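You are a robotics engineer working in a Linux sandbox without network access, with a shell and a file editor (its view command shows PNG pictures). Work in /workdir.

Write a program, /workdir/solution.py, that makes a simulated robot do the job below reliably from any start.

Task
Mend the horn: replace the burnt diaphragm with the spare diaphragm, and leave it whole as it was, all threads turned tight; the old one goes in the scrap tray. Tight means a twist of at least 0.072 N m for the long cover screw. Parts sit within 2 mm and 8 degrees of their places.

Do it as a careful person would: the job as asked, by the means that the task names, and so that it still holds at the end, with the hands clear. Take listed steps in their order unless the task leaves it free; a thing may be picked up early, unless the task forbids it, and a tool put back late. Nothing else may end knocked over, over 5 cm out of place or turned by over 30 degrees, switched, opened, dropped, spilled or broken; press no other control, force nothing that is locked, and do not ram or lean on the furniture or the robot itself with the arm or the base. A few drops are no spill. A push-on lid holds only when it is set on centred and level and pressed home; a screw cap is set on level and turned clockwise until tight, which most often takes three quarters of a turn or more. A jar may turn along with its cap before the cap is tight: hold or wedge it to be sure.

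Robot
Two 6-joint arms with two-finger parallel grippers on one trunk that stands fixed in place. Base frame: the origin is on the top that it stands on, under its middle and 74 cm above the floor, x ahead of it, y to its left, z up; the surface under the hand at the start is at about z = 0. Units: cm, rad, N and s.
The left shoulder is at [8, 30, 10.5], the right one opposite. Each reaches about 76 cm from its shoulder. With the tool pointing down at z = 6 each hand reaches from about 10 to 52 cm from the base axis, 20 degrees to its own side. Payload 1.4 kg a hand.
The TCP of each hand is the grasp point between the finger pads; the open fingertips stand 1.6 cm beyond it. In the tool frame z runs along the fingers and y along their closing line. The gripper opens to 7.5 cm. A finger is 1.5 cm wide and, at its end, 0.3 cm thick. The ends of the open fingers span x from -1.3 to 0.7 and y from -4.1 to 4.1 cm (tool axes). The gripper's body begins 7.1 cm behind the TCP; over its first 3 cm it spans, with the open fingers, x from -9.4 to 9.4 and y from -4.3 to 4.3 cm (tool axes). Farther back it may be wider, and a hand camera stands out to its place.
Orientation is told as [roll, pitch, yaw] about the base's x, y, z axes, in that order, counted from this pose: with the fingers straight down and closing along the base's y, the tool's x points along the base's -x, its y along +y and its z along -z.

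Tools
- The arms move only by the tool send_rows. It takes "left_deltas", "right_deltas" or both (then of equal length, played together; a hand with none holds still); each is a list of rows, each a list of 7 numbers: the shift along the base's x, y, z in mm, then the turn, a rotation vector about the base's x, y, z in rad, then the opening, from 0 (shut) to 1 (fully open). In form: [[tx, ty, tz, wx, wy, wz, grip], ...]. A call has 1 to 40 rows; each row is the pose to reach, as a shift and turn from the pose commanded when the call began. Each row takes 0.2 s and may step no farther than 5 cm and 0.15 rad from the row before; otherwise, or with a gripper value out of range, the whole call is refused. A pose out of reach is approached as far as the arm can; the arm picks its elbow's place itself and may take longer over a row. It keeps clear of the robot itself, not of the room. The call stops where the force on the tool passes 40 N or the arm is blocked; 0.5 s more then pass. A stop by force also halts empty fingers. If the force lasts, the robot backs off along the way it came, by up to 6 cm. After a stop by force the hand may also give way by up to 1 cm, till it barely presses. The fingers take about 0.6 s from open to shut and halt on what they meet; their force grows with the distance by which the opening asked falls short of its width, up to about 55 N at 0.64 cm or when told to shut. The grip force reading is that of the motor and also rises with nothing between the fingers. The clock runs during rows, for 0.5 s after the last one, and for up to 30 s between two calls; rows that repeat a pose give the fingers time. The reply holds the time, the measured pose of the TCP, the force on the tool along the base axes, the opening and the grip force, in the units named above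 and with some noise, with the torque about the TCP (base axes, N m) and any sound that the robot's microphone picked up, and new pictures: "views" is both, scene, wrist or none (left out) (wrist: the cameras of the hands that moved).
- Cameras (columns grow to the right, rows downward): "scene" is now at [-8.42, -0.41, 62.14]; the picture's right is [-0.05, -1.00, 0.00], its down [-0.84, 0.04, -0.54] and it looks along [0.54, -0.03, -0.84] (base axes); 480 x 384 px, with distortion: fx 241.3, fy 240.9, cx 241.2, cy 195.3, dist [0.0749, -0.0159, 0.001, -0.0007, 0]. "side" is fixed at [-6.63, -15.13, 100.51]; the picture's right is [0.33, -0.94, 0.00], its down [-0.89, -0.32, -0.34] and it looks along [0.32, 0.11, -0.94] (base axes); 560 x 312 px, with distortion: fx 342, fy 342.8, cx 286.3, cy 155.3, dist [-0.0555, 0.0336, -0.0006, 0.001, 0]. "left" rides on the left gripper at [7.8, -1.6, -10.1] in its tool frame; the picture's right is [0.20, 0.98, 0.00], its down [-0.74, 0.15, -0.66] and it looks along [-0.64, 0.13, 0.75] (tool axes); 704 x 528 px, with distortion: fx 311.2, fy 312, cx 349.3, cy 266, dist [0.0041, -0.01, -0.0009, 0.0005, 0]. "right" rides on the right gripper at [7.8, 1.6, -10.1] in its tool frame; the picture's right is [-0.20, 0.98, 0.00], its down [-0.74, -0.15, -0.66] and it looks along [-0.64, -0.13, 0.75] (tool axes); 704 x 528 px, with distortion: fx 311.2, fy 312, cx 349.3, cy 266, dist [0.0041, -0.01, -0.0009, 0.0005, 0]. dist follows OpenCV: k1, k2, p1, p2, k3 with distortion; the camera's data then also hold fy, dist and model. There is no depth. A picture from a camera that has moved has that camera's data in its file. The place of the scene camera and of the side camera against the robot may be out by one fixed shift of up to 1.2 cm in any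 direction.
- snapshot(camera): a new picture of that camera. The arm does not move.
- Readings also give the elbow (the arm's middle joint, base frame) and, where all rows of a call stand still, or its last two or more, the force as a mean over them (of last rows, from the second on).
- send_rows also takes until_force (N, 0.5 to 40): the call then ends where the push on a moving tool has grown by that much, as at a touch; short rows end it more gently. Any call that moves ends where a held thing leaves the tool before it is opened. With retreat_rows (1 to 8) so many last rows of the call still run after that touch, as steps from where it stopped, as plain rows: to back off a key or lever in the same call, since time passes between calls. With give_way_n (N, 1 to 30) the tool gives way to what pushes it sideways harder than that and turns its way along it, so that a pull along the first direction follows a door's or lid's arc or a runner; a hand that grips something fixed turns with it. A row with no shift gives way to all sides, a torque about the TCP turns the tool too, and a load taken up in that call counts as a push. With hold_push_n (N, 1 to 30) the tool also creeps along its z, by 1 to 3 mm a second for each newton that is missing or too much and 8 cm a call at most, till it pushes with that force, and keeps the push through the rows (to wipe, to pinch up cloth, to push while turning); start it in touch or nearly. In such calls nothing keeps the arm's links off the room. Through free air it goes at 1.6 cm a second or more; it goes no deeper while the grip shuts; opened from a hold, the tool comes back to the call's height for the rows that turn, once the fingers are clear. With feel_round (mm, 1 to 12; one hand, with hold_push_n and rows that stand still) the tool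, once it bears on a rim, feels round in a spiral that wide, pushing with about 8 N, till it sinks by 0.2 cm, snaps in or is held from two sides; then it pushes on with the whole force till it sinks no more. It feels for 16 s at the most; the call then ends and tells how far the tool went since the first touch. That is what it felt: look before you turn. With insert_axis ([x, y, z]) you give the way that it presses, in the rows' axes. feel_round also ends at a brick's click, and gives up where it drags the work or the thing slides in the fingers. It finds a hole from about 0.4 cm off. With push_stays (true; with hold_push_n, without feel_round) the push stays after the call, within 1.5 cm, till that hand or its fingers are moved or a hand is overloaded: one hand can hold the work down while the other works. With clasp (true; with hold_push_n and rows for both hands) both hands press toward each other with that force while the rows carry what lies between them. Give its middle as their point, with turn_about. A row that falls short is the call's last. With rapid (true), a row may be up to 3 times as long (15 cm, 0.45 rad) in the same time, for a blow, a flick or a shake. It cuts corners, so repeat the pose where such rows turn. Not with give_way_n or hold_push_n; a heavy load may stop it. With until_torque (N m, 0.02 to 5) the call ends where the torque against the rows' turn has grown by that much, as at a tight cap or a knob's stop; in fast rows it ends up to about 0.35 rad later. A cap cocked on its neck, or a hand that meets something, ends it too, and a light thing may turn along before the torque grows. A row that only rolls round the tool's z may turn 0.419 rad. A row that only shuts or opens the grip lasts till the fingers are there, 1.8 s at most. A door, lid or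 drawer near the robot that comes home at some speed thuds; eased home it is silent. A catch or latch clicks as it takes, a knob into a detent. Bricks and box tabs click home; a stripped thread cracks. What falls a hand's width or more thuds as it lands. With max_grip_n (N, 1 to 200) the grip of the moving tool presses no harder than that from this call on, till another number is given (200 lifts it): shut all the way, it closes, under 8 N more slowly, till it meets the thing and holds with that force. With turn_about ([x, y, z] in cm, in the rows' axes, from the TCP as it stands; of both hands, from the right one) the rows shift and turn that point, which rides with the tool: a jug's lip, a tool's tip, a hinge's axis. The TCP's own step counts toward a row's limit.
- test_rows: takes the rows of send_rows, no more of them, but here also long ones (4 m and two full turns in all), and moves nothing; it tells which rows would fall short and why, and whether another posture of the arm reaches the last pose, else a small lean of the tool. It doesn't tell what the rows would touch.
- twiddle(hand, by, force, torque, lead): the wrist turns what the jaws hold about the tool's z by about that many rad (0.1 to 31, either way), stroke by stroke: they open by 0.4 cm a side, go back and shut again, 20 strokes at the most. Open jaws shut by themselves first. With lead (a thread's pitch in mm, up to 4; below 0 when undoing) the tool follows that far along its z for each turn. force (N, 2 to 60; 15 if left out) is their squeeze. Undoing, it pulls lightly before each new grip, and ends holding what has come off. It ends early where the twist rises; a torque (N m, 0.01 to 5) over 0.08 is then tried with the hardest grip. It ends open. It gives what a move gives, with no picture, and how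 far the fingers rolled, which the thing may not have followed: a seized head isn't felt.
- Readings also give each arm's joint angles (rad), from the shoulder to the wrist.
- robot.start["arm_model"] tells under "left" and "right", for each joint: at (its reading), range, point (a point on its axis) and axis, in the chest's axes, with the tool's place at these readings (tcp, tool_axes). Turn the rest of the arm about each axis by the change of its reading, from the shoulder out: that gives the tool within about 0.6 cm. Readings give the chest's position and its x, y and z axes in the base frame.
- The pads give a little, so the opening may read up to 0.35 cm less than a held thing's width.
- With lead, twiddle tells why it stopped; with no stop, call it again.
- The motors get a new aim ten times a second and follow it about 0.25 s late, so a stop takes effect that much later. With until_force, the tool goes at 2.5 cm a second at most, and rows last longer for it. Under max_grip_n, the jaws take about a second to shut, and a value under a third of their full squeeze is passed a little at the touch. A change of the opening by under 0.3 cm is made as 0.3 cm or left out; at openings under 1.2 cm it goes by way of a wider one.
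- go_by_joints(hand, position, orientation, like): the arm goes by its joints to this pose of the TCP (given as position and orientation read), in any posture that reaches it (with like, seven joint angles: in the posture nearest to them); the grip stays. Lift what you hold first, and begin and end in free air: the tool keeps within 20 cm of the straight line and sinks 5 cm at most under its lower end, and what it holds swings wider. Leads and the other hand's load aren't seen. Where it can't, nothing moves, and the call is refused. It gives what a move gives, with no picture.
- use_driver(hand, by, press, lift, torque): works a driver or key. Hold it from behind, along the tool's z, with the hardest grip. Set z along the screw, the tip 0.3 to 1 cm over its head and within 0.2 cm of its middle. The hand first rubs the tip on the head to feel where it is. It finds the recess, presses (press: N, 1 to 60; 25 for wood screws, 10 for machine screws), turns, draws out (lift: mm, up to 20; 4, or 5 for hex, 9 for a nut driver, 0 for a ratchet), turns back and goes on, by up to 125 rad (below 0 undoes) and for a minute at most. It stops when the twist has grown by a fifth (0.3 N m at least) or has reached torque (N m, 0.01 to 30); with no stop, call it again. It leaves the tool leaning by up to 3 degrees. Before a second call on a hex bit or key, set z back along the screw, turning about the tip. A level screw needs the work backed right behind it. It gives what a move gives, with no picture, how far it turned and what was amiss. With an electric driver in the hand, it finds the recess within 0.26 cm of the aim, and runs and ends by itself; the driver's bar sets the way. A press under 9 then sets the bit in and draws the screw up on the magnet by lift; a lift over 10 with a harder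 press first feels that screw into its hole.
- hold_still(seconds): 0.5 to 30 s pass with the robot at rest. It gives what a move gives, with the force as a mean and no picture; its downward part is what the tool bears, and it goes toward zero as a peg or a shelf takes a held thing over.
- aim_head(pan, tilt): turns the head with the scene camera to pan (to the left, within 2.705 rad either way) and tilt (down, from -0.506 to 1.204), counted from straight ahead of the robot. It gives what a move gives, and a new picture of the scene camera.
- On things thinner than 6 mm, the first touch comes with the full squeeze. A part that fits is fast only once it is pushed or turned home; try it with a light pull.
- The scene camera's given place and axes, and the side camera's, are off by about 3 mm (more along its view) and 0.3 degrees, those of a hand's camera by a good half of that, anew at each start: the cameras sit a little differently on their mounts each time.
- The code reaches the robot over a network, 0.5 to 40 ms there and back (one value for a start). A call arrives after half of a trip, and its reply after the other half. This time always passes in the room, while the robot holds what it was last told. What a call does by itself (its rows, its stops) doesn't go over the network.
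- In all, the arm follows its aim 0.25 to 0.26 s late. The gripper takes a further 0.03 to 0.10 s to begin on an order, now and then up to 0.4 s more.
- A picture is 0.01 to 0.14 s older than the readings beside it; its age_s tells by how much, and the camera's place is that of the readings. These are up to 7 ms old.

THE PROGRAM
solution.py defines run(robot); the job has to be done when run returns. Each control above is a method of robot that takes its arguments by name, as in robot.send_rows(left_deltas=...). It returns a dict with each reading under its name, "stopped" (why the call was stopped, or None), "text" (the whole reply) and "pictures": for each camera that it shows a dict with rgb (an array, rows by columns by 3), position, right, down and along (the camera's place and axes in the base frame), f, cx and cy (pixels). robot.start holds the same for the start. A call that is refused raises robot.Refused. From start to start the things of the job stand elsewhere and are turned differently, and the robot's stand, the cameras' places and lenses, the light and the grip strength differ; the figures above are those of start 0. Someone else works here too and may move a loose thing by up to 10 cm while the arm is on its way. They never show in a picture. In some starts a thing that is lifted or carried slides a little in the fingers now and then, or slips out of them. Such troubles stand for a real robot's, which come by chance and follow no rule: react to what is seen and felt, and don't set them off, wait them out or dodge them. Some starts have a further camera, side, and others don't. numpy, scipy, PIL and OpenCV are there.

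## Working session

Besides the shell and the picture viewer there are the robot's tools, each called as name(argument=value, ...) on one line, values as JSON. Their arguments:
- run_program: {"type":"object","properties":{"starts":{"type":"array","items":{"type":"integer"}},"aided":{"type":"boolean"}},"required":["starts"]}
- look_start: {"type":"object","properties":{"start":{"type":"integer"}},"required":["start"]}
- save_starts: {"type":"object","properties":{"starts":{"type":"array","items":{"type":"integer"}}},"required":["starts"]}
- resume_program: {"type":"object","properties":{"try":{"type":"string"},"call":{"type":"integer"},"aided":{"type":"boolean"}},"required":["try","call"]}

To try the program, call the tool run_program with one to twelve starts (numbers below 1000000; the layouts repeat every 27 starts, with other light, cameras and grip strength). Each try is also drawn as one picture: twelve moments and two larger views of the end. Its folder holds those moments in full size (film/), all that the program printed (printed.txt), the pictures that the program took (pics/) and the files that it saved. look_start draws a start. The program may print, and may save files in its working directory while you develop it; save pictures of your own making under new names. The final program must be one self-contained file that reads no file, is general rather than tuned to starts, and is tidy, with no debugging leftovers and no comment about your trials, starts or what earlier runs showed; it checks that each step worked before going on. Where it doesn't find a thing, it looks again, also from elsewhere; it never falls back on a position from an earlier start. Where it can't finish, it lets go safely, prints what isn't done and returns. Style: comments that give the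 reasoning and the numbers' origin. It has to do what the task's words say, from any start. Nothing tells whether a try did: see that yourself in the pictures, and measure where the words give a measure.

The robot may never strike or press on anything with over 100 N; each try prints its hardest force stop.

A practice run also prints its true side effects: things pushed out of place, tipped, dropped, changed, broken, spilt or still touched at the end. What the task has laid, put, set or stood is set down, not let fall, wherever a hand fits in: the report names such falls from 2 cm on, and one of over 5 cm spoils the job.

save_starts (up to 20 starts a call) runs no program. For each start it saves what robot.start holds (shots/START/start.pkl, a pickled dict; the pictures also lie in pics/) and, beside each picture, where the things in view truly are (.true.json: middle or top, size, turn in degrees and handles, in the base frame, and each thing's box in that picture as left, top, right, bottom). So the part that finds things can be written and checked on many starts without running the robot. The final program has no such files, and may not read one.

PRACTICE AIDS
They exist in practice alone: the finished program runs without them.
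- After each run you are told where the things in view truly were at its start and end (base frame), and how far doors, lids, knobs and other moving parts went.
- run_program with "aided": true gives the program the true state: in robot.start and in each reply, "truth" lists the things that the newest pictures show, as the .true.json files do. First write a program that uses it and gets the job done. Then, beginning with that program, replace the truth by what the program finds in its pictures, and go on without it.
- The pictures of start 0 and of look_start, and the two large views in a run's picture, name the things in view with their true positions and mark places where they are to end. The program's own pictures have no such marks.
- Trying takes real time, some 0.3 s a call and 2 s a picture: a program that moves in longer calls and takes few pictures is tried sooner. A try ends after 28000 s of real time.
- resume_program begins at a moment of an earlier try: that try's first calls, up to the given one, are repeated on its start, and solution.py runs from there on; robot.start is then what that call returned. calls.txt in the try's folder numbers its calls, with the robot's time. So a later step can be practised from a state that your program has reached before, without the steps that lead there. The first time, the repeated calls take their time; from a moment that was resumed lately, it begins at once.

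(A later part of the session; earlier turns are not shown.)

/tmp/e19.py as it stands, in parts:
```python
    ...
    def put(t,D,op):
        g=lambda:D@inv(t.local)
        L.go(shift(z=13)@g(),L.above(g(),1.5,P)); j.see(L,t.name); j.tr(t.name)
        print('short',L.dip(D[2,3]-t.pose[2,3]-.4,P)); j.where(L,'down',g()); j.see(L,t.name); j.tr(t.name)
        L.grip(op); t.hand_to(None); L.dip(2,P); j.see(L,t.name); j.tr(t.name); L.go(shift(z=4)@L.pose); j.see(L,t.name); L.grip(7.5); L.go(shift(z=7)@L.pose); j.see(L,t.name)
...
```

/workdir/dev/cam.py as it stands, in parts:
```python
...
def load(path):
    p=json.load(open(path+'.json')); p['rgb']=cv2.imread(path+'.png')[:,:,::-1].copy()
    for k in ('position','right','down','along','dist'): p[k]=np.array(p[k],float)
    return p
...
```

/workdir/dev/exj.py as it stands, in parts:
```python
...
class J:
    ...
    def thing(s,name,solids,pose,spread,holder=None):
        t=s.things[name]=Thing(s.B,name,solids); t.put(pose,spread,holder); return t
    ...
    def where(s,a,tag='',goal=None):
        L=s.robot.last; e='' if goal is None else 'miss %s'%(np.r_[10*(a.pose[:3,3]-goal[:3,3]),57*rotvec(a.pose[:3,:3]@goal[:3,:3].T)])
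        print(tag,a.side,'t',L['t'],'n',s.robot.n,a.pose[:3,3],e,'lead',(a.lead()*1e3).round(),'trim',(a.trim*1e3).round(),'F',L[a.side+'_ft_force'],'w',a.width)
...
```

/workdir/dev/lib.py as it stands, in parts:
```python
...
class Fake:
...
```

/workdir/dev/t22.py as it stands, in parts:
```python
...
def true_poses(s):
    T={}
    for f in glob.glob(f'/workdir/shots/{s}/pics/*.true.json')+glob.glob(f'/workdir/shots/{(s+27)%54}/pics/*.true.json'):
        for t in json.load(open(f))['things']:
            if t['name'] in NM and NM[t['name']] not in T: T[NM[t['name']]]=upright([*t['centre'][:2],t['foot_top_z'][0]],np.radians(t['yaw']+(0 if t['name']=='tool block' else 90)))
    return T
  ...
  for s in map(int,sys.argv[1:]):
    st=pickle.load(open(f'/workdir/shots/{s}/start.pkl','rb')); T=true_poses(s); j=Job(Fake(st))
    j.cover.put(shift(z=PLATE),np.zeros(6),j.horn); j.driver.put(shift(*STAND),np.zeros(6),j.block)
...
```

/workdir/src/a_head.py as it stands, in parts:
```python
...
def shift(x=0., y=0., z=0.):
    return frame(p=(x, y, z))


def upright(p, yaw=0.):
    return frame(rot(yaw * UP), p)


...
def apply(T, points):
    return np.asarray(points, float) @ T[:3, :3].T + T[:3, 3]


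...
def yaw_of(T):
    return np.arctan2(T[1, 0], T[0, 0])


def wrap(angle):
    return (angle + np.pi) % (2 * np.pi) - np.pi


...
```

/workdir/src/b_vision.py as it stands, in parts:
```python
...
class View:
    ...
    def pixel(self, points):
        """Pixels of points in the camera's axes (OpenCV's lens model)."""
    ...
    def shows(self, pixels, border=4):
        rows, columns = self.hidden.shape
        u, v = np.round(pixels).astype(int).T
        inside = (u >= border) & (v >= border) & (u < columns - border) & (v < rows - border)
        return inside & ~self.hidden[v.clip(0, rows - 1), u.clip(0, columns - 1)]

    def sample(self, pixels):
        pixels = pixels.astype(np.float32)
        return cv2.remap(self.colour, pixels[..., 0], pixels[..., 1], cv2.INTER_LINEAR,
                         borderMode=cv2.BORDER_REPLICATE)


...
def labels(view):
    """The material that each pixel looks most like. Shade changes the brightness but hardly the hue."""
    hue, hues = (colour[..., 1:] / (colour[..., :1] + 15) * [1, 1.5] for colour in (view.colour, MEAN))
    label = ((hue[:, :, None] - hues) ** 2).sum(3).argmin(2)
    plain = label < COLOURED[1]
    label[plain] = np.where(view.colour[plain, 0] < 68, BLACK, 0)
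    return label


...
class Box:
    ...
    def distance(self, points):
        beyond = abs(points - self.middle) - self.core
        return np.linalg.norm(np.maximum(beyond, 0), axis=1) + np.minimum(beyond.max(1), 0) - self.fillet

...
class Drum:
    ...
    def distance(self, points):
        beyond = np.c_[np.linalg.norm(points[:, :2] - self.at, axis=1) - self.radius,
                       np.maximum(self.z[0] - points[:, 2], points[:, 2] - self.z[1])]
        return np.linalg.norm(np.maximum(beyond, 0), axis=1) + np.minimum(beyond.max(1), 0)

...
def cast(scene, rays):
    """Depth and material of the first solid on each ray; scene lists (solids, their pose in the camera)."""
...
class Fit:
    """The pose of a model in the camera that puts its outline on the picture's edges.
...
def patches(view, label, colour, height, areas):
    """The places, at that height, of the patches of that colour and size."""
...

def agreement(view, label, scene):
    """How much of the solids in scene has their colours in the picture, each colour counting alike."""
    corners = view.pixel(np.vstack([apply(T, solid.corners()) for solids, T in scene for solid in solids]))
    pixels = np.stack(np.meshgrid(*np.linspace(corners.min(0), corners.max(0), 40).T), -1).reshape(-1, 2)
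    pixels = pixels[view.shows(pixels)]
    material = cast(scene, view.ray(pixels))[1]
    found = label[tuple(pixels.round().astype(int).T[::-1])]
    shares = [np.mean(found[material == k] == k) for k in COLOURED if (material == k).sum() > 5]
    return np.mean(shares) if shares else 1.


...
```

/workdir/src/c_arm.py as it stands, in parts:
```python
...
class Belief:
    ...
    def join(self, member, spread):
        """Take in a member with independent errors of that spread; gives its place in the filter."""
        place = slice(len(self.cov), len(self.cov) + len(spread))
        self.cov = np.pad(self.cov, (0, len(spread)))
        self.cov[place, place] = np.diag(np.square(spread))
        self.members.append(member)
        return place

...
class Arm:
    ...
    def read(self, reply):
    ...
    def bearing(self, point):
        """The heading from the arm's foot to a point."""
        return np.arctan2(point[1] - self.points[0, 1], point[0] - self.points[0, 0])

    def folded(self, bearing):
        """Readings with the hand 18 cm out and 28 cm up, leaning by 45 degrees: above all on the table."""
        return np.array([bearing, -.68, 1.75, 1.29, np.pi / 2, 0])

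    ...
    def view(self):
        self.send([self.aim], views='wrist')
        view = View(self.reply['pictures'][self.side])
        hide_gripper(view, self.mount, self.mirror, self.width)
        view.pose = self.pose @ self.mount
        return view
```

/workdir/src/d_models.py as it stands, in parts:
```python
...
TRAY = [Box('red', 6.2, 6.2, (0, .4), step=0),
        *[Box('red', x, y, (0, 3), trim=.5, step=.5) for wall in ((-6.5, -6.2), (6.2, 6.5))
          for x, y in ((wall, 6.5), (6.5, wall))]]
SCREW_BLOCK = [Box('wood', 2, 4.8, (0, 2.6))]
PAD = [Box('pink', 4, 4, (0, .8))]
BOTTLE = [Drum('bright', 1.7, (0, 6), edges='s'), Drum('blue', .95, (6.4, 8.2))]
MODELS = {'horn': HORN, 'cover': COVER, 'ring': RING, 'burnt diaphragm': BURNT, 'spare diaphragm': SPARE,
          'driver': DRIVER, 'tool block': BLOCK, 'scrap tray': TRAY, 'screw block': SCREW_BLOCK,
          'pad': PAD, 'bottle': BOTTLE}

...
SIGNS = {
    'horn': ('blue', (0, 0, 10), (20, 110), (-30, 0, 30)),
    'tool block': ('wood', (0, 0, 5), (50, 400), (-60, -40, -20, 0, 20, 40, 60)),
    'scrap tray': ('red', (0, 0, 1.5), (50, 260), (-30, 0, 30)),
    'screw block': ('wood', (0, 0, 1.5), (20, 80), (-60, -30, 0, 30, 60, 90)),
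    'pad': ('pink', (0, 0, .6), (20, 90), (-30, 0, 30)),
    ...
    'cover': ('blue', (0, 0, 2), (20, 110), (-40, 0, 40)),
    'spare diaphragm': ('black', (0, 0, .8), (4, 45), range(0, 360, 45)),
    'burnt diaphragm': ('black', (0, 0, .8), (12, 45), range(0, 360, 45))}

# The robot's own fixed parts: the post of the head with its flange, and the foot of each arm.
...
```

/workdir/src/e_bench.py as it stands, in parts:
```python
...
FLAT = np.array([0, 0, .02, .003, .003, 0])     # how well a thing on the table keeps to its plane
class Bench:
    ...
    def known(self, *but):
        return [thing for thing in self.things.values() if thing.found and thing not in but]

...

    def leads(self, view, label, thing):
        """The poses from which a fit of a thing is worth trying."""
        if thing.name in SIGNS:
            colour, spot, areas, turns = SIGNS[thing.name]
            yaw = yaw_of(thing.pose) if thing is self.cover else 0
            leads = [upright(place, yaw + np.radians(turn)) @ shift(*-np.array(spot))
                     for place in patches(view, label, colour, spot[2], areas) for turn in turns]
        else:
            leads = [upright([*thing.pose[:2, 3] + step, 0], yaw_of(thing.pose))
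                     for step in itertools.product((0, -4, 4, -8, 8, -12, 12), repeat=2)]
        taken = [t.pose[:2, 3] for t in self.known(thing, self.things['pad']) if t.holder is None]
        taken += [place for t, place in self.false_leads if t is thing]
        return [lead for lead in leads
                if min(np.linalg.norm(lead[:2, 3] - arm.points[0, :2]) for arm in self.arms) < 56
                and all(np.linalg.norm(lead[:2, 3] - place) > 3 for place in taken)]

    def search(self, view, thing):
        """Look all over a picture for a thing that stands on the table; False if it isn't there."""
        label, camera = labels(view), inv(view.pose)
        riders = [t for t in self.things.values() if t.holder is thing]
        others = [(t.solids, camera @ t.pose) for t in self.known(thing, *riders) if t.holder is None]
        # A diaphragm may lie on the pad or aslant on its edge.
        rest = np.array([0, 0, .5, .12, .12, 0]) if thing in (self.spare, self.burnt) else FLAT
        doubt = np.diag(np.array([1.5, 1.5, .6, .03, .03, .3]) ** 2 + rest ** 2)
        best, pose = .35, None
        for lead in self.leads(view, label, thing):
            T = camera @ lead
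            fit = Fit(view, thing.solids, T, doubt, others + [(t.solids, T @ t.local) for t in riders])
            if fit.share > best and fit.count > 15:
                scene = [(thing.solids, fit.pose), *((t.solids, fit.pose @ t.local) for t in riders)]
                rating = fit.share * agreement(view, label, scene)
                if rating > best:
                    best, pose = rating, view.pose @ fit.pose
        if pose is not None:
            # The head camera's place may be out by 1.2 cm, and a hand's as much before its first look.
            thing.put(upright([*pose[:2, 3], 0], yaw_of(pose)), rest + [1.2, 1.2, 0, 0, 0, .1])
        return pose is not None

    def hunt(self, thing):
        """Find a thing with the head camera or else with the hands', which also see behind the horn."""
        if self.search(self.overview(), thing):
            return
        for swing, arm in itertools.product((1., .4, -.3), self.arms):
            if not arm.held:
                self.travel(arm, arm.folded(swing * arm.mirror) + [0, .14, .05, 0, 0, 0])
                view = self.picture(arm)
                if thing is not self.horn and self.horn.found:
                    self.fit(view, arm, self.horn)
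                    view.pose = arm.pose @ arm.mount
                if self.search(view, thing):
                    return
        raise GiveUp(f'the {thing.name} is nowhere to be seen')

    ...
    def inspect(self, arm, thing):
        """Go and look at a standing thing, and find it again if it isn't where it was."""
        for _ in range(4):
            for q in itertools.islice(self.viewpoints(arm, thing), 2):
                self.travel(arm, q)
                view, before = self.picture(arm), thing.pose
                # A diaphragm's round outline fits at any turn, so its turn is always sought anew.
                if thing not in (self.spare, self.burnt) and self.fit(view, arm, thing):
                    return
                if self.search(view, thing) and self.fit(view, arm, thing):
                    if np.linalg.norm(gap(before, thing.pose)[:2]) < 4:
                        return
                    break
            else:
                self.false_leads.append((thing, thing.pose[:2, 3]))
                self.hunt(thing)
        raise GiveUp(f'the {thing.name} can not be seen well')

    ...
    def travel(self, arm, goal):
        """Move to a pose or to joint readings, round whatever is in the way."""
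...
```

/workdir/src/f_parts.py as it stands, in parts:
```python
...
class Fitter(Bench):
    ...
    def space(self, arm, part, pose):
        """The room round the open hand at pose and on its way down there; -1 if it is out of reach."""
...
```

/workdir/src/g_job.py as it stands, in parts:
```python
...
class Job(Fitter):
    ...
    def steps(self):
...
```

View /workdir/v/a.png

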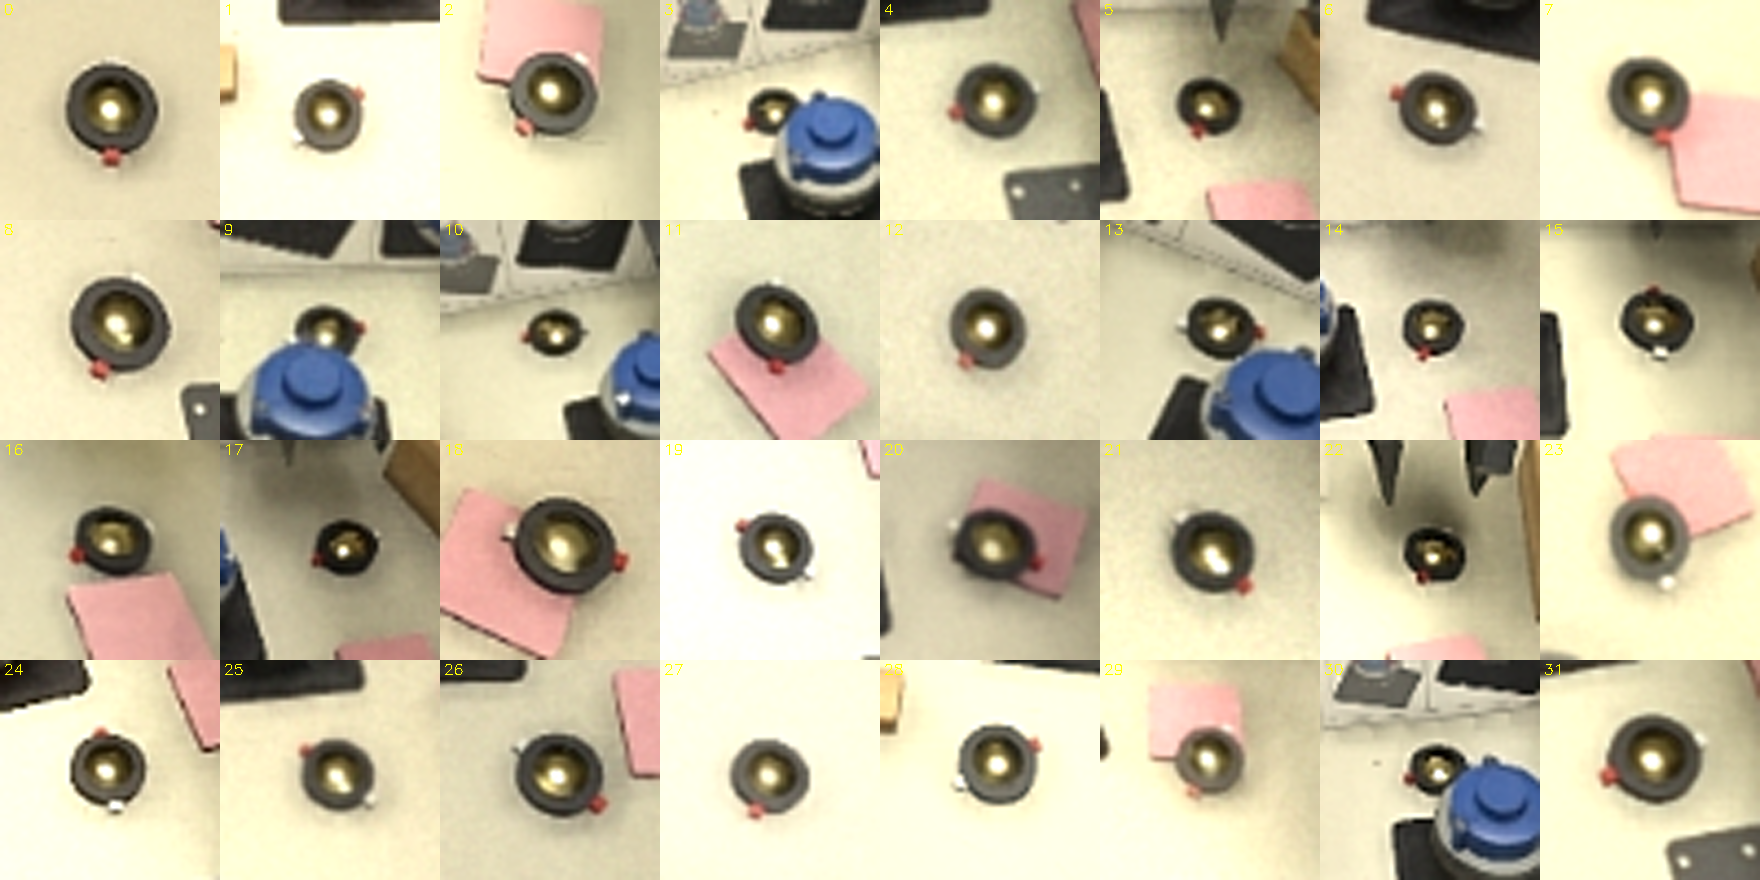

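```bash
cd /workdir && python - <<'E'
p='src/b_vision.py'; s=open(p).read()
s=s.replace("view.colour[plain, 0] < 68","view.colour[plain, 0] < 100")
a=s.index('def agreement(')
s=s[:a]+'''def dark_rings(view, gleaming):
    """Poses, the likeliest first, at which the table shows a diaphragm's dark ring and its red tab.

    The picture is redrawn as a map at the height of the ring's top. The ring has to be darker than
    what is round most of it and, if gleaming, than its middle.
    """
    step = .35
    grid = np.moveaxis(np.mgrid[0:62:step, -62:62:step, 1:2][..., 0], 0, -1)
    seen = apply(inv(view.pose), grid)
    pixels = view.pixel(seen)
    shown = view.shows(pixels.reshape(-1, 2)).reshape(grid.shape[:2]) & (seen[..., 2] > 2)
    light, _, red = np.moveaxis(view.sample(pixels), 2, 0)

    def around(values, radius, count):
        return np.array([np.roll(values, np.round(-radius / step * np.array([np.cos(a), np.sin(a)])).astype(int), (0, 1))
                         for a in np.linspace(0, 2 * np.pi, count, endpoint=False)])

    shade = np.where(shown, np.log(light + 20), np.nan)
    ring = around(shade, 2.3, 12)
    score = np.quantile(np.nan_to_num(around(shade, 3.9, 12) - ring), .4, axis=0)
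    if gleaming:
        score = np.minimum(score, np.median(np.nan_to_num(around(shade, .5, 4).max(0) - ring), axis=0))
    score = cv2.blur(score, (3, 3))
    peaks = np.argwhere((score > .15) & (score == cv2.dilate(score, np.ones((15, 15)))))
    redness = np.max([around(shown * red / (light + 20), radius, 36) for radius in (2.7, 3.1, 3.5)], axis=0)
    return [upright(grid[i, j] - UP, np.radians(90 + 10 * redness[:, i, j].argmax()))
            for i, j in sorted(peaks, key=lambda peak: -score[tuple(peak)])]


'''+s[a:]
open(p,'w').write(s)

p='src/d_models.py'; s=open(p).read()
s=s.replace(''',
    'spare diaphragm': ('black', (0, 0, .8), (4, 45), range(0, 360, 45)),
    'burnt diaphragm': ('black', (0, 0, .8), (12, 45), range(0, 360, 45))}''','}')
open(p,'w').write(s)

p='src/e_bench.py'; s=open(p).read()
a=s.index('    def leads('); b=s.index('    def hunt(')
s=s[:a]+'''    def leads(self, view, label, thing):
        """The poses from which a fit of a thing is worth trying."""
        if thing in self.diaphragms:
            leads = [lead @ upright(0 * UP, turn) for lead in dark_rings(view, thing is self.spare)[:5]
                     for turn in (0, -.3, .3)]
        elif thing is self.ring:
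            leads = [upright([*thing.pose[:2, 3] + step, 0], yaw_of(thing.pose))
                     for step in itertools.product((0, -4, 4, -8, 8, -12, 12), repeat=2)]
        else:
            colour, spot, areas, turns = SIGNS[thing.name]
            yaw = yaw_of(thing.pose) if thing is self.cover else 0
            leads = [upright(place, yaw + np.radians(turn)) @ shift(*-np.array(spot))
                     for place in patches(view, label, colour, spot[2], areas) for turn in turns]
        return [lead for lead in leads if self.may_stand(thing, lead[:3, 3])]

    def may_stand(self, thing, place):
        """Whether a place is in reach, not taken by something else and not yet looked at in vain."""
        return (min(np.linalg.norm(place[:2] - arm.points[0, :2]) for arm in self.arms) < 56
                and all(np.linalg.norm(place - lead) > 3 for t, lead in self.false_leads if t is thing)
                and all(solid.distance(apply(inv(t.pose), [place + .6 * UP]))[0] > .3
                        for t in self.known(thing, self.pad) if t.holder is None for solid in t.solids))

    def search(self, view, thing):
        """Look all over a picture for a thing that stands on the table; False if it isn't there."""
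        label, camera = labels(view), inv(view.pose)
        riders = [t for t in self.things.values() if t.holder is thing]
        others = [(t.solids, camera @ t.pose) for t in self.known(thing, *riders)]
        # A diaphragm may lie on the pad or aslant on its edge.
        rest = np.array([0, 0, .5, .12, .12, 0]) if thing in self.diaphragms else FLAT
        doubt = np.diag(np.array([1.5, 1.5, .6, .03, .03, .3]) ** 2 + rest ** 2)
        best, pose = .35, None
        for lead in self.leads(view, label, thing):
            T = camera @ lead
            if thing in self.diaphragms and T[2, 3] > 50:
                # From this far its edges blur together, so the lead is taken on trust if it is in sight.
                if pose is None and cast(others, apply(T, [UP]))[0][0] > 1:
                    pose = lead
                continue
            fit = Fit(view, thing.solids, T, doubt, others + [(t.solids, T @ t.local) for t in riders])
            if fit.share > best and fit.count > 15:
                scene = [(thing.solids, fit.pose), *((t.solids, fit.pose @ t.local) for t in riders)]
                rating = fit.share * agreement(view, label, scene)
                if rating > best:
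                    best, pose = rating, view.pose @ fit.pose
        if pose is not None:
            # The head camera's place may be out by 1.2 cm, and a hand's as much before its first look.
            thing.put(upright([*pose[:2, 3], 0], yaw_of(pose)), rest + [1.2, 1.2, 0, 0, 0, .1])
        return pose is not None

'''+s[b:]
s=s.replace('''        self.horn, self.cover, self.ring, self.burnt, self.spare, self.driver, self.block, self.tray = \\
            list(self.things.values())[:8]
''','''        self.horn, self.cover, self.ring, self.burnt, self.spare, self.driver, self.block, self.tray, self.pad = \\
            list(self.things.values())[:9]
        self.diaphragms = self.burnt, self.spare
''')
s=s.replace("if thing not in (self.spare, self.burnt) and","if thing not in self.diaphragms and")
s=s.replace("self.false_leads.append((thing, thing.pose[:2, 3]))","self.false_leads.append((thing, thing.pose[:3, 3]))")
open(p,'w').write(s)
p='src/d_models.py'; s=open(p).read()
s=s.replace("""'scrap tray': TRAY, 'screw block': SCREW_BLOCK,
          'pad': PAD, 'bottle': BOTTLE}""","""'scrap tray': TRAY, 'pad': PAD,
          'screw block': SCREW_BLOCK, 'bottle': BOTTLE}""")
open(p,'w').write(s)
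E
python dev/t22.py $(seq 0 39)
```

```text
0 horn 0.3/0 | tool b ---- | scrap  1.6/0 | screw  0.7/0 | pad 1.1/0 | bottle ---- | spare  0.4/-2 1.6s
1 horn 0.5/0 | tool b ---- | scrap  1.6/1 | screw  0.9/-1 | pad 0.4/0 | bottle ---- | spare  0.7/-4 1.4s
2 horn 0.6/0 | tool b ---- | scrap  1.6/1 | screw  1.2/0 | pad 1.0/0 | bottle ---- | spare  1.2/8 1.4s
3 horn 0.1/0 | tool b ---- | scrap  1.0/1 | screw  49.9/-88 | pad 0.5/-1 | bottle ---- | spare  0.3/-4 1.3s
4 horn 1.2/0 | tool b ---- | scrap  1.8/1 | screw  1.6/-2 | pad 1.5/0 | bottle ---- | spare  1.2/0 1.1s
5 horn 1.0/0 | tool b 0.8/0 | scrap  2.0/1 | screw  1.2/0 | pad 1.4/0 | bottle ---- | spare  0.7/-5 1.5s
6 horn 0.4/0 | tool b ---- | scrap  1.5/1 | screw  0.9/-1 | pad 1.2/0 | bottle ---- | spare  0.4/0 1.5s
7 horn 1.3/0 | tool b 1.1/0 | scrap  2.0/1 | screw  1.3/0 | pad 1.5/0 | bottle ---- | spare  0.9/3 1.6s
8 horn 0.3/0 | tool b 1.1/0 | scrap  1.3/0 | screw  0.9/0 | pad 1.4/0 | bottle ---- | spare  0.5/0 1.4s
9 horn 0.6/0 | tool b ---- | scrap  1.3/1 | screw  0.7/0 | pad 0.5/0 | bottle ---- | spare  0.5/-5 1.4s
10 horn 0.3/0 | tool b 1.6/0 | scrap  1.0/0 | screw  0.5/0 | pad 0.5/0 | bottle ---- | spare  0.2/-5 1.4s
11 horn 0.8/0 | tool b 0.9/0 | scrap  2.0/0 | screw  1.6/-3 | pad 0.8/89 | bottle 0.9/12 | spare  0.9/-2 1.8s
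12 horn 0.8/0 | tool b 0.8/1 | scrap  2.1/1 | screw  1.7/0 | pad 0.9/0 | bottle 0.7/-3 | spare  0.6/2 1.6s
13 horn 0.3/0 | tool b 0.4/0 | scrap  1.2/0 | screw  1.2/-5 | pad 0.9/0 | bottle 0.9/10 | spare  0.6/-1 1.6s
14 horn 0.5/0 | tool b 0.7/0 | scrap  1.5/1 | screw  1.2/-1 | pad 1.0/0 | bottle ---- | spare  0.6/6 1.6s
15 horn 0.4/0 | tool b 1.1/0 | scrap  2.3/0 | screw  1.3/0 | pad 1.2/0 | bottle ---- | spare  1.3/2 1.7s
16 horn 0.6/0 | tool b ---- | scrap  1.7/0 | screw  54.4/-78 | pad 1.6/0 | bottle ---- | spare  1.0/-3 1.4s
17 horn 0.7/0 | tool b ---- | scrap  0.9/0 | screw  0.7/0 | pad 1.4/0 | bottle ---- | spare  1.0/3 1.3s
18 horn 0.3/0 | tool b ---- | scrap  1.9/0 | screw  0.9/0 | pad 0.8/0 | bottle ---- | spare  0.7/1 1.4s
19 horn 0.4/0 | tool b 1.3/0 | scrap  1.6/1 | screw  0.8/0 | pad 1.1/0 | bottle ---- | spare  0.4/0 1.6s
20 horn 0.6/0 | tool b ---- | scrap  1.5/1 | screw  1.0/0 | pad 1.0/89 | bottle ---- | spare  1.1/0 1.3s
21 horn 0.2/0 | tool b ---- | scrap  0.8/0 | screw  0.3/0 | pad 0.8/1 | bottle ---- | spare  0.3/6 1.4s
22 horn 0.4/0 | tool b ---- | scrap  0.9/1 | screw  49.5/67 | pad 0.7/0 | bottle ---- | spare  0.2/2 1.5s
23 horn 1.1/0 | tool b 0.9/0 | scrap  2.1/1 | screw  1.7/7 | pad 1.2/0 | bottle ---- | spare  1.1/-2 1.8s
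24 horn 0.4/0 | tool b ---- | scrap  1.3/1 | screw  0.9/0 | pad 0.8/0 | bottle ---- | spare  0.7/0 1.2s
25 horn 0.3/0 | tool b ---- | scrap  0.9/0 | screw  0.4/1 | pad 0.9/0 | bottle ---- | spare  0.3/0 1.3s
26 horn 0.4/0 | tool b 0.7/0 | scrap  1.3/0 | screw  0.3/0 | pad 0.6/0 | bottle ---- | spare  0.3/3 2.0s
27 horn 0.4/0 | tool b ---- | scrap  0.6/1 | screw  0.5/0 | pad 0.5/0 | bottle ---- | spare  0.5/-2 1.6s
28 horn 0.5/0 | tool b ---- | scrap  2.1/0 | screw  1.6/7 | pad 1.7/0 | bottle ---- | spare  0.6/4 1.8s
29 horn 0.8/0 | tool b ---- | scrap  1.7/1 | screw  51.8/76 | pad 1.0/87 | bottle ---- | spare  0.9/0 1.3s
30 horn 0.7/0 | tool b ---- | scrap  0.6/0 | screw  0.2/0 | pad 1.3/0 | bottle ---- | spare  0.6/4 1.3s
31 horn 0.9/0 | tool b ---- | scrap  1.7/0 | screw  1.3/0 | pad ---- | bottle 1.0/0 | spare  0.8/0 1.1s
32 horn 0.5/0 | tool b 1.2/0 | scrap  1.0/1 | screw  0.6/0 | pad 1.4/0 | bottle ---- | spare  0.6/3 1.5s
33 horn 0.8/0 | tool b ---- | scrap  1.5/1 | screw  0.7/0 | pad 1.1/0 | bottle ---- | spare  0.7/0 1.5s
34 horn 0.2/0 | tool b 0.3/0 | scrap  1.1/1 | screw  0.5/0 | pad 0.4/0 | bottle ---- | spare  0.2/3 1.7s
35 horn 0.8/0 | tool b 1.3/0 | scrap  2.1/1 | screw  1.6/8 | pad 1.3/0 | bottle ---- | spare  0.7/0 1.6s
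36 horn 0.9/0 | tool b ---- | scrap  2.3/1 | screw  1.5/3 | pad 1.3/0 | bottle ---- | spare  1.2/3 1.2s
37 horn 0.6/0 | tool b 1.0/0 | scrap  1.1/0 | screw  0.6/1 | pad 1.0/0 | bottle ---- | spare  0.5/3 1.5s
38 horn 0.3/0 | tool b 0.4/0 | scrap  1.8/0 | screw  1.3/0 | pad 0.4/0 | bottle 0.5/-1 | spare  0.6/-2 1.9s
39 horn 0.3/0 | tool b 0.4/0 | scrap  1.8/0 | screw  1.1/-1 | pad 0.6/0 | bottle 0.5/-12 | spare  0.3/-6 1.8s
```

```bash
cd /workdir && cat > dev/dry.py <<'E'
# dry run of the planning with ideal joints and perfect sight
import lib
from lib import *
from t22 import true_poses
Arm.PLAY=np.zeros(6); Arm.STIFFNESS=np.ones(6)*1e12
def send(a,aims,**o):
    a.rows=getattr(a,'rows',0)+len(aims); a.q=np.array(aims[-1]); a.aim=a.q.copy(); a.reply={'stopped':None,'text':'click'}
    a.width=a.opening*7.5
    if a.opening==0:
        P=apply(a.pose,PINCH)
        for t in JOB.known():
            if t.name in PARTS and np.linalg.norm(P-apply(t.pose,PARTS[t.name].grip*UP))<.2: a.width=PARTS[t.name].width
        if np.linalg.norm(a.pose[:3,3]-apply(JOB.driver.pose,[.7,0,16.4]))<.5: a.width=4.16
    return True
Arm.send=send
class Dry(Job):
    def picture(s,arm): return None
    def overview(s):
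        for arm in s.arms: s.travel(arm,arm.folded(-.8*arm.mirror))
    def fit(s,*a,**k): return True
    def search(s,v,t):
        if not t.found:
            if t.name not in s.T: return False
            t.put(s.T[t.name],np.zeros(6))
        return True
    def drives_in(s): s.n=getattr(s,'n',0)+1; return s.n>1
    def run_driver(s,k,before): return (LOOSE if before==TIGHT else TIGHT)-RECESS
    def pick(s,arm,part,grip):
        P=part.pose@grip; s.notes.append('%s:%s h%.1f t%.1f sp%.1f'%(arm.side[0],part.name[:5],wrap(np.arctan2(-P[0,1],P[1,1])-arm.bearing(P[:3,3])),np.arccos(-P[2,2]),s.space(arm,part,P)) if part.holder is None else '')
        return Job.pick(s,arm,part,grip)
    def set_down(s,arm,place): s.notes.append('>(%.0f,%.0f)'%tuple(place[:2,3])); Job.set_down(s,arm,place)
    def viewpoints(s,arm,thing):
        v=list(itertools.islice(Job.viewpoints(s,arm,thing),2))
        if len(v)<2: s.notes.append('[%d views %s %s]'%(len(v),arm.side[0],thing.name))
        return v
    def watchpoints(s,k):
        v=Job.watchpoints(s,k)
        if len(v)<2: s.notes.append('[%d watch %d]'%(len(v),k))
        return v
for s in map(int,sys.argv[1:]):
    st=pickle.load(open(f'/workdir/shots/{s}/start.pkl','rb')); JOB=j=Dry(Fake(st)); j.T=true_poses(s); j.notes=[]; t0=time.time()
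    if 'bottle' not in j.T: j.T['bottle']=j.T['horn']@shift(-14.5,-28)
    for name,step in j.steps():
        try: step()
        except GiveUp as e:
            import traceback
            j.notes.append('FAIL %s: %s %s'%(name,e,[f.name for f in traceback.extract_tb(e.__traceback__)][1:])); break
    print(s,'%.0fs rows %d'%(time.time()-t0,j.left.rows+j.right.rows),' '.join(n for n in j.notes if n),flush=True)
E
(python dev/dry.py $(seq 0 13) > /tmp/d1.txt 2>&1 &) ; python dev/dry.py $(seq 14 26) > /tmp/d2.txt 2>&1; sleep 15; cat /tmp/d1.txt /tmp/d2.txt
```

```text
0 2s rows 695 r:spare h-0.3 t0.3 sp2.7 >(18,7) [0 views l spare diaphragm] >(25,-7) FAIL take off the cover: the left hand can not reach [24.9 -7.2  8.9] ['open_horn', 'persist', 'park_part', 'set_down', 'set_down', 'travel']
1 18s rows 984 r:spare h-1.3 t0.1 sp2.8 >(29,11) [1 views l spare diaphragm] r:spare h-1.6 t0.1 sp1.6 >(18,-2) r:spare h-0.8 t0.1 sp1.5 >(29,11) [1 views l spare diaphragm] r:spare h-1.6 t0.1 sp1.6 >(18,-2) r:spare h-0.8 t0.1 sp1.5 >(29,11) [1 views l spare diaphragm] r:spare h-1.6 t0.1 sp1.6 >(18,-2) r:spare h-0.8 t0.1 sp1.5 >(29,11) FAIL lay the spare diaphragm ready: the spare diaphragm could not be moved ['<lambda>', 'persist']
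2 3s rows 817 r:spare h-0.3 t0.3 sp1.9 >(25,-7) r:spare h0.2 t0.3 sp1.9 >(18,7) [0 views l spare diaphragm] >(25,-7) FAIL take off the cover: the left hand can not reach [24.9 -7.2  8.9] ['open_horn', 'persist', 'park_part', 'set_down', 'set_down', 'travel']
3 53s rows 898 r:spare h-1.0 t0.3 sp1.5 >(30,0) r:spare h0.0 t0.3 sp1.6 >(35,-0) r:spare h0.1 t0.3 sp2.0 >(35,-0) r:spare h0.1 t0.3 sp2.0 >(35,-0) r:spare h0.1 t0.3 sp2.0 >(35,-0) r:spare h0.1 t0.3 sp2.0 >(35,-0) r:spare h0.1 t0.3 sp2.0 >(35,-0) FAIL lay the spare diaphragm ready: the spare diaphragm could not be moved ['<lambda>', 'persist']
4 1s rows 187 [0 views r spare diaphragm] [0 views r spare diaphragm] [0 views r spare diaphragm] [0 views r spare diaphragm] FAIL lay the spare diaphragm ready: the spare diaphragm can not be seen well ['<lambda>', 'persist', 'inspect']
5 3s rows 802 r:spare h0.1 t0.3 sp2.7 >(25,-7) r:spare h0.2 t0.3 sp1.9 >(18,7) [0 views l spare diaphragm] >(25,-7) FAIL take off the cover: the left hand can not reach [24.9 -7.2  8.9] ['open_horn', 'persist', 'park_part', 'set_down', 'set_down', 'travel']
6 11s rows 996 r:spare h1.3 t0.3 sp1.8 >(35,6) [1 views l spare diaphragm] r:spare h-1.5 t0.3 sp1.6 >(35,6) r:spare h1.5 t0.1 sp0.9 >(18,7) [0 views l spare diaphragm] >(25,-7) FAIL take off the cover: the left hand can not reach [24.9 -7.2  8.9] ['open_horn', 'persist', 'park_part', 'set_down', 'set_down', 'travel']
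7 2s rows 677 r:spare h0.0 t0.3 sp2.1 >(18,7) [0 views l spare diaphragm] >(25,-7) FAIL take off the cover: the left hand can not reach [24.9 -7.2  8.9] ['open_horn', 'persist', 'park_part', 'set_down', 'set_down', 'travel']
8 2s rows 180 [1 views r spare diaphragm] r:spare h-0.8 t0.6 sp1.5 FAIL lay the spare diaphragm ready: there is no free way for the right arm ['<lambda>', 'persist', 'make_ready', 'park_part', 'pick', 'pick', 'travel', 'way']
9 27s rows 937 r:spare h0.6 t0.1 sp1.9 >(30,6) [1 views l spare diaphragm] r:spare h-1.5 t0.3 sp1.4 >(30,6) r:spare h-0.1 t0.3 sp1.5 >(30,6) r:spare h-0.1 t0.3 sp1.6 >(30,6) r:spare h-0.1 t0.3 sp1.6 >(30,6) r:spare h-0.1 t0.3 sp1.6 >(30,6) r:spare h-0.1 t0.3 sp1.6 >(30,6) FAIL lay the spare diaphragm ready: the spare diaphragm could not be moved ['<lambda>', 'persist']
10 53s rows 858 r:spare h1.6 t0.3 sp2.7 >(35,-0) r:spare h-1.4 t0.3 sp2.2 >(35,-0) r:spare h0.1 t0.3 sp2.1 >(35,-0) r:spare h0.1 t0.3 sp2.1 >(35,-0) r:spare h0.1 t0.3 sp2.1 >(35,-0) r:spare h0.1 t0.3 sp2.1 >(35,-0) r:spare h0.1 t0.3 sp2.1 >(35,-0) FAIL lay the spare diaphragm ready: the spare diaphragm could not be moved ['<lambda>', 'persist']
11 2s rows 1023 r:spare h0.1 t0.3 sp2.7 >(20,3) [0 views l spare diaphragm] >(34,49) >(30,20) >(34,33) l:spare h0.0 t0.6 sp2.4 FAIL put in the spare diaphragm: the left hand can not reach [19.7  2.9  7.5] ['<lambda>', 'persist', 'install', 'pick', 'pick', 'travel']
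12 1s rows 191 l:spare h1.6 t0.1 sp1.8 FAIL lay the spare diaphragm ready: the left hand can not reach [15.7 -0.5  7.8] ['<lambda>', 'persist', 'make_ready', 'park_part', 'pick', 'pick', 'travel']
13 1s rows 542 >(18,7) FAIL take off the cover: the left hand can not reach [17.8  6.8  8.9] ['open_horn', 'persist', 'park_part', 'set_down', 'set_down', 'travel']
14 4s rows 933 r:spare h-0.3 t0.3 sp2.7 >(21,-0) r:spare h1.1 t0.1 sp1.9 >(32,8) [0 views l spare diaphragm] >(35,39) >(21,-0) FAIL take out the ring: the left hand can not reach [21.5 -0.5  6.7] ['<lambda>', 'persist', 'park_part', 'set_down', 'set_down', 'travel']
15 18s rows 1003 r:spare h0.5 t0.3 sp2.4 >(32,8) [1 views l spare diaphragm] r:spare h0.0 t0.3 sp1.9 >(18,-2) r:spare h-0.8 t0.1 sp1.5 >(29,11) [1 views l spare diaphragm] r:spare h-1.6 t0.1 sp1.6 >(18,-2) r:spare h-0.8 t0.1 sp1.5 >(29,11) [1 views l spare diaphragm] r:spare h-1.6 t0.1 sp1.6 >(18,-2) r:spare h-0.8 t0.1 sp1.5 >(29,11) FAIL lay the spare diaphragm ready: the spare diaphragm could not be moved ['<lambda>', 'persist']
16 3s rows 807 r:spare h-0.6 t0.3 sp2.0 >(25,-7) r:spare h0.2 t0.3 sp1.9 >(18,7) [0 views l spare diaphragm] >(25,-7) FAIL take off the cover: the left hand can not reach [24.9 -7.2  8.9] ['open_horn', 'persist', 'park_part', 'set_down', 'set_down', 'travel']
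17 52s rows 855 r:spare h-0.7 t0.3 sp2.1 >(35,-0) r:spare h-1.4 t0.3 sp2.2 >(35,-0) r:spare h0.1 t0.3 sp2.1 >(35,-0) r:spare h0.1 t0.3 sp2.1 >(35,-0) r:spare h0.1 t0.3 sp2.1 >(35,-0) r:spare h0.1 t0.3 sp2.1 >(35,-0) r:spare h0.1 t0.3 sp2.1 >(35,-0) FAIL lay the spare diaphragm ready: the spare diaphragm could not be moved ['<lambda>', 'persist']
18 3s rows 926 r:spare h1.1 t0.1 sp2.9 >(21,-0) r:spare h1.1 t0.1 sp1.9 >(32,8) [0 views l spare diaphragm] >(35,39) >(21,-0) FAIL take out the ring: the left hand can not reach [21.5 -0.5  6.7] ['<lambda>', 'persist', 'park_part', 'set_down', 'set_down', 'travel']
19 11s rows 989 r:spare h0.8 t0.3 sp2.7 >(35,6) [1 views l spare diaphragm] r:spare h-1.5 t0.3 sp1.6 >(35,6) r:spare h1.5 t0.1 sp1.0 >(18,7) [0 views l spare diaphragm] >(25,-7) FAIL take off the cover: the left hand can not reach [24.9 -7.2  8.9] ['open_horn', 'persist', 'park_part', 'set_down', 'set_down', 'travel']
20 26s rows 968 r:spare h1.4 t0.3 sp1.5 >(30,6) r:spare h-1.5 t0.3 sp1.4 >(30,6) r:spare h-0.1 t0.3 sp1.5 >(30,6) r:spare h-0.1 t0.3 sp1.6 >(30,6) r:spare h-0.1 t0.3 sp1.6 >(30,6) r:spare h-0.1 t0.3 sp1.6 >(30,6) r:spare h-0.1 t0.3 sp1.6 >(30,6) FAIL lay the spare diaphragm ready: the spare diaphragm could not be moved ['<lambda>', 'persist']
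21 2s rows 678 r:spare h-0.1 t0.3 sp2.7 >(18,7) [0 views l spare diaphragm] >(25,-7) FAIL take off the cover: the left hand can not reach [24.9 -7.2  8.9] ['open_horn', 'persist', 'park_part', 'set_down', 'set_down', 'travel']
22 3s rows 801 r:spare h0.1 t0.3 sp2.6 >(25,-7) r:spare h0.2 t0.3 sp1.9 >(18,7) [0 views l spare diaphragm] >(25,-7) FAIL take off the cover: the left hand can not reach [24.9 -7.2  8.9] ['open_horn', 'persist', 'park_part', 'set_down', 'set_down', 'travel']
23 4s rows 431 r:spare h-0.1 t0.1 sp1.7 >(29,11) [1 views l spare diaphragm] r:spare h-0.1 t0.1 sp1.0 >(13,5) [0 views l spare diaphragm] FAIL lay the spare diaphragm ready: there is no free way for the right arm ['<lambda>', 'persist', 'inspect', 'hunt', 'overview', 'travel', 'way']
24 53s rows 848 r:spare h1.7 t0.1 sp2.8 >(35,-0) r:spare h-1.4 t0.3 sp2.2 >(35,-0) r:spare h0.1 t0.3 sp2.1 >(35,-0) r:spare h0.1 t0.3 sp2.1 >(35,-0) r:spare h0.1 t0.3 sp2.1 >(35,-0) r:spare h0.1 t0.3 sp2.1 >(35,-0) r:spare h0.1 t0.3 sp2.1 >(35,-0) FAIL lay the spare diaphragm ready: the spare diaphragm could not be moved ['<lambda>', 'persist']
25 10s rows 1009 r:spare h0.8 t0.3 sp2.7 >(35,6) [1 views l spare diaphragm] r:spare h-1.5 t0.3 sp1.6 >(35,6) r:spare h1.5 t0.1 sp0.9 >(18,7) [0 views l spare diaphragm] >(25,-7) FAIL take off the cover: the left hand can not reach [24.9 -7.2  8.9] ['open_horn', 'persist', 'park_part', 'set_down', 'set_down', 'travel']
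26 3s rows 927 r:spare h-0.3 t0.3 sp2.0 >(21,-0) r:spare h1.1 t0.1 sp1.9 >(32,8) [0 views l spare diaphragm] >(35,39) >(21,-0) FAIL take out the ring: the left hand can not reach [21.5 -0.4  6.7] ['<lambda>', 'persist', 'park_part', 'set_down', 'set_down', 'travel']
```

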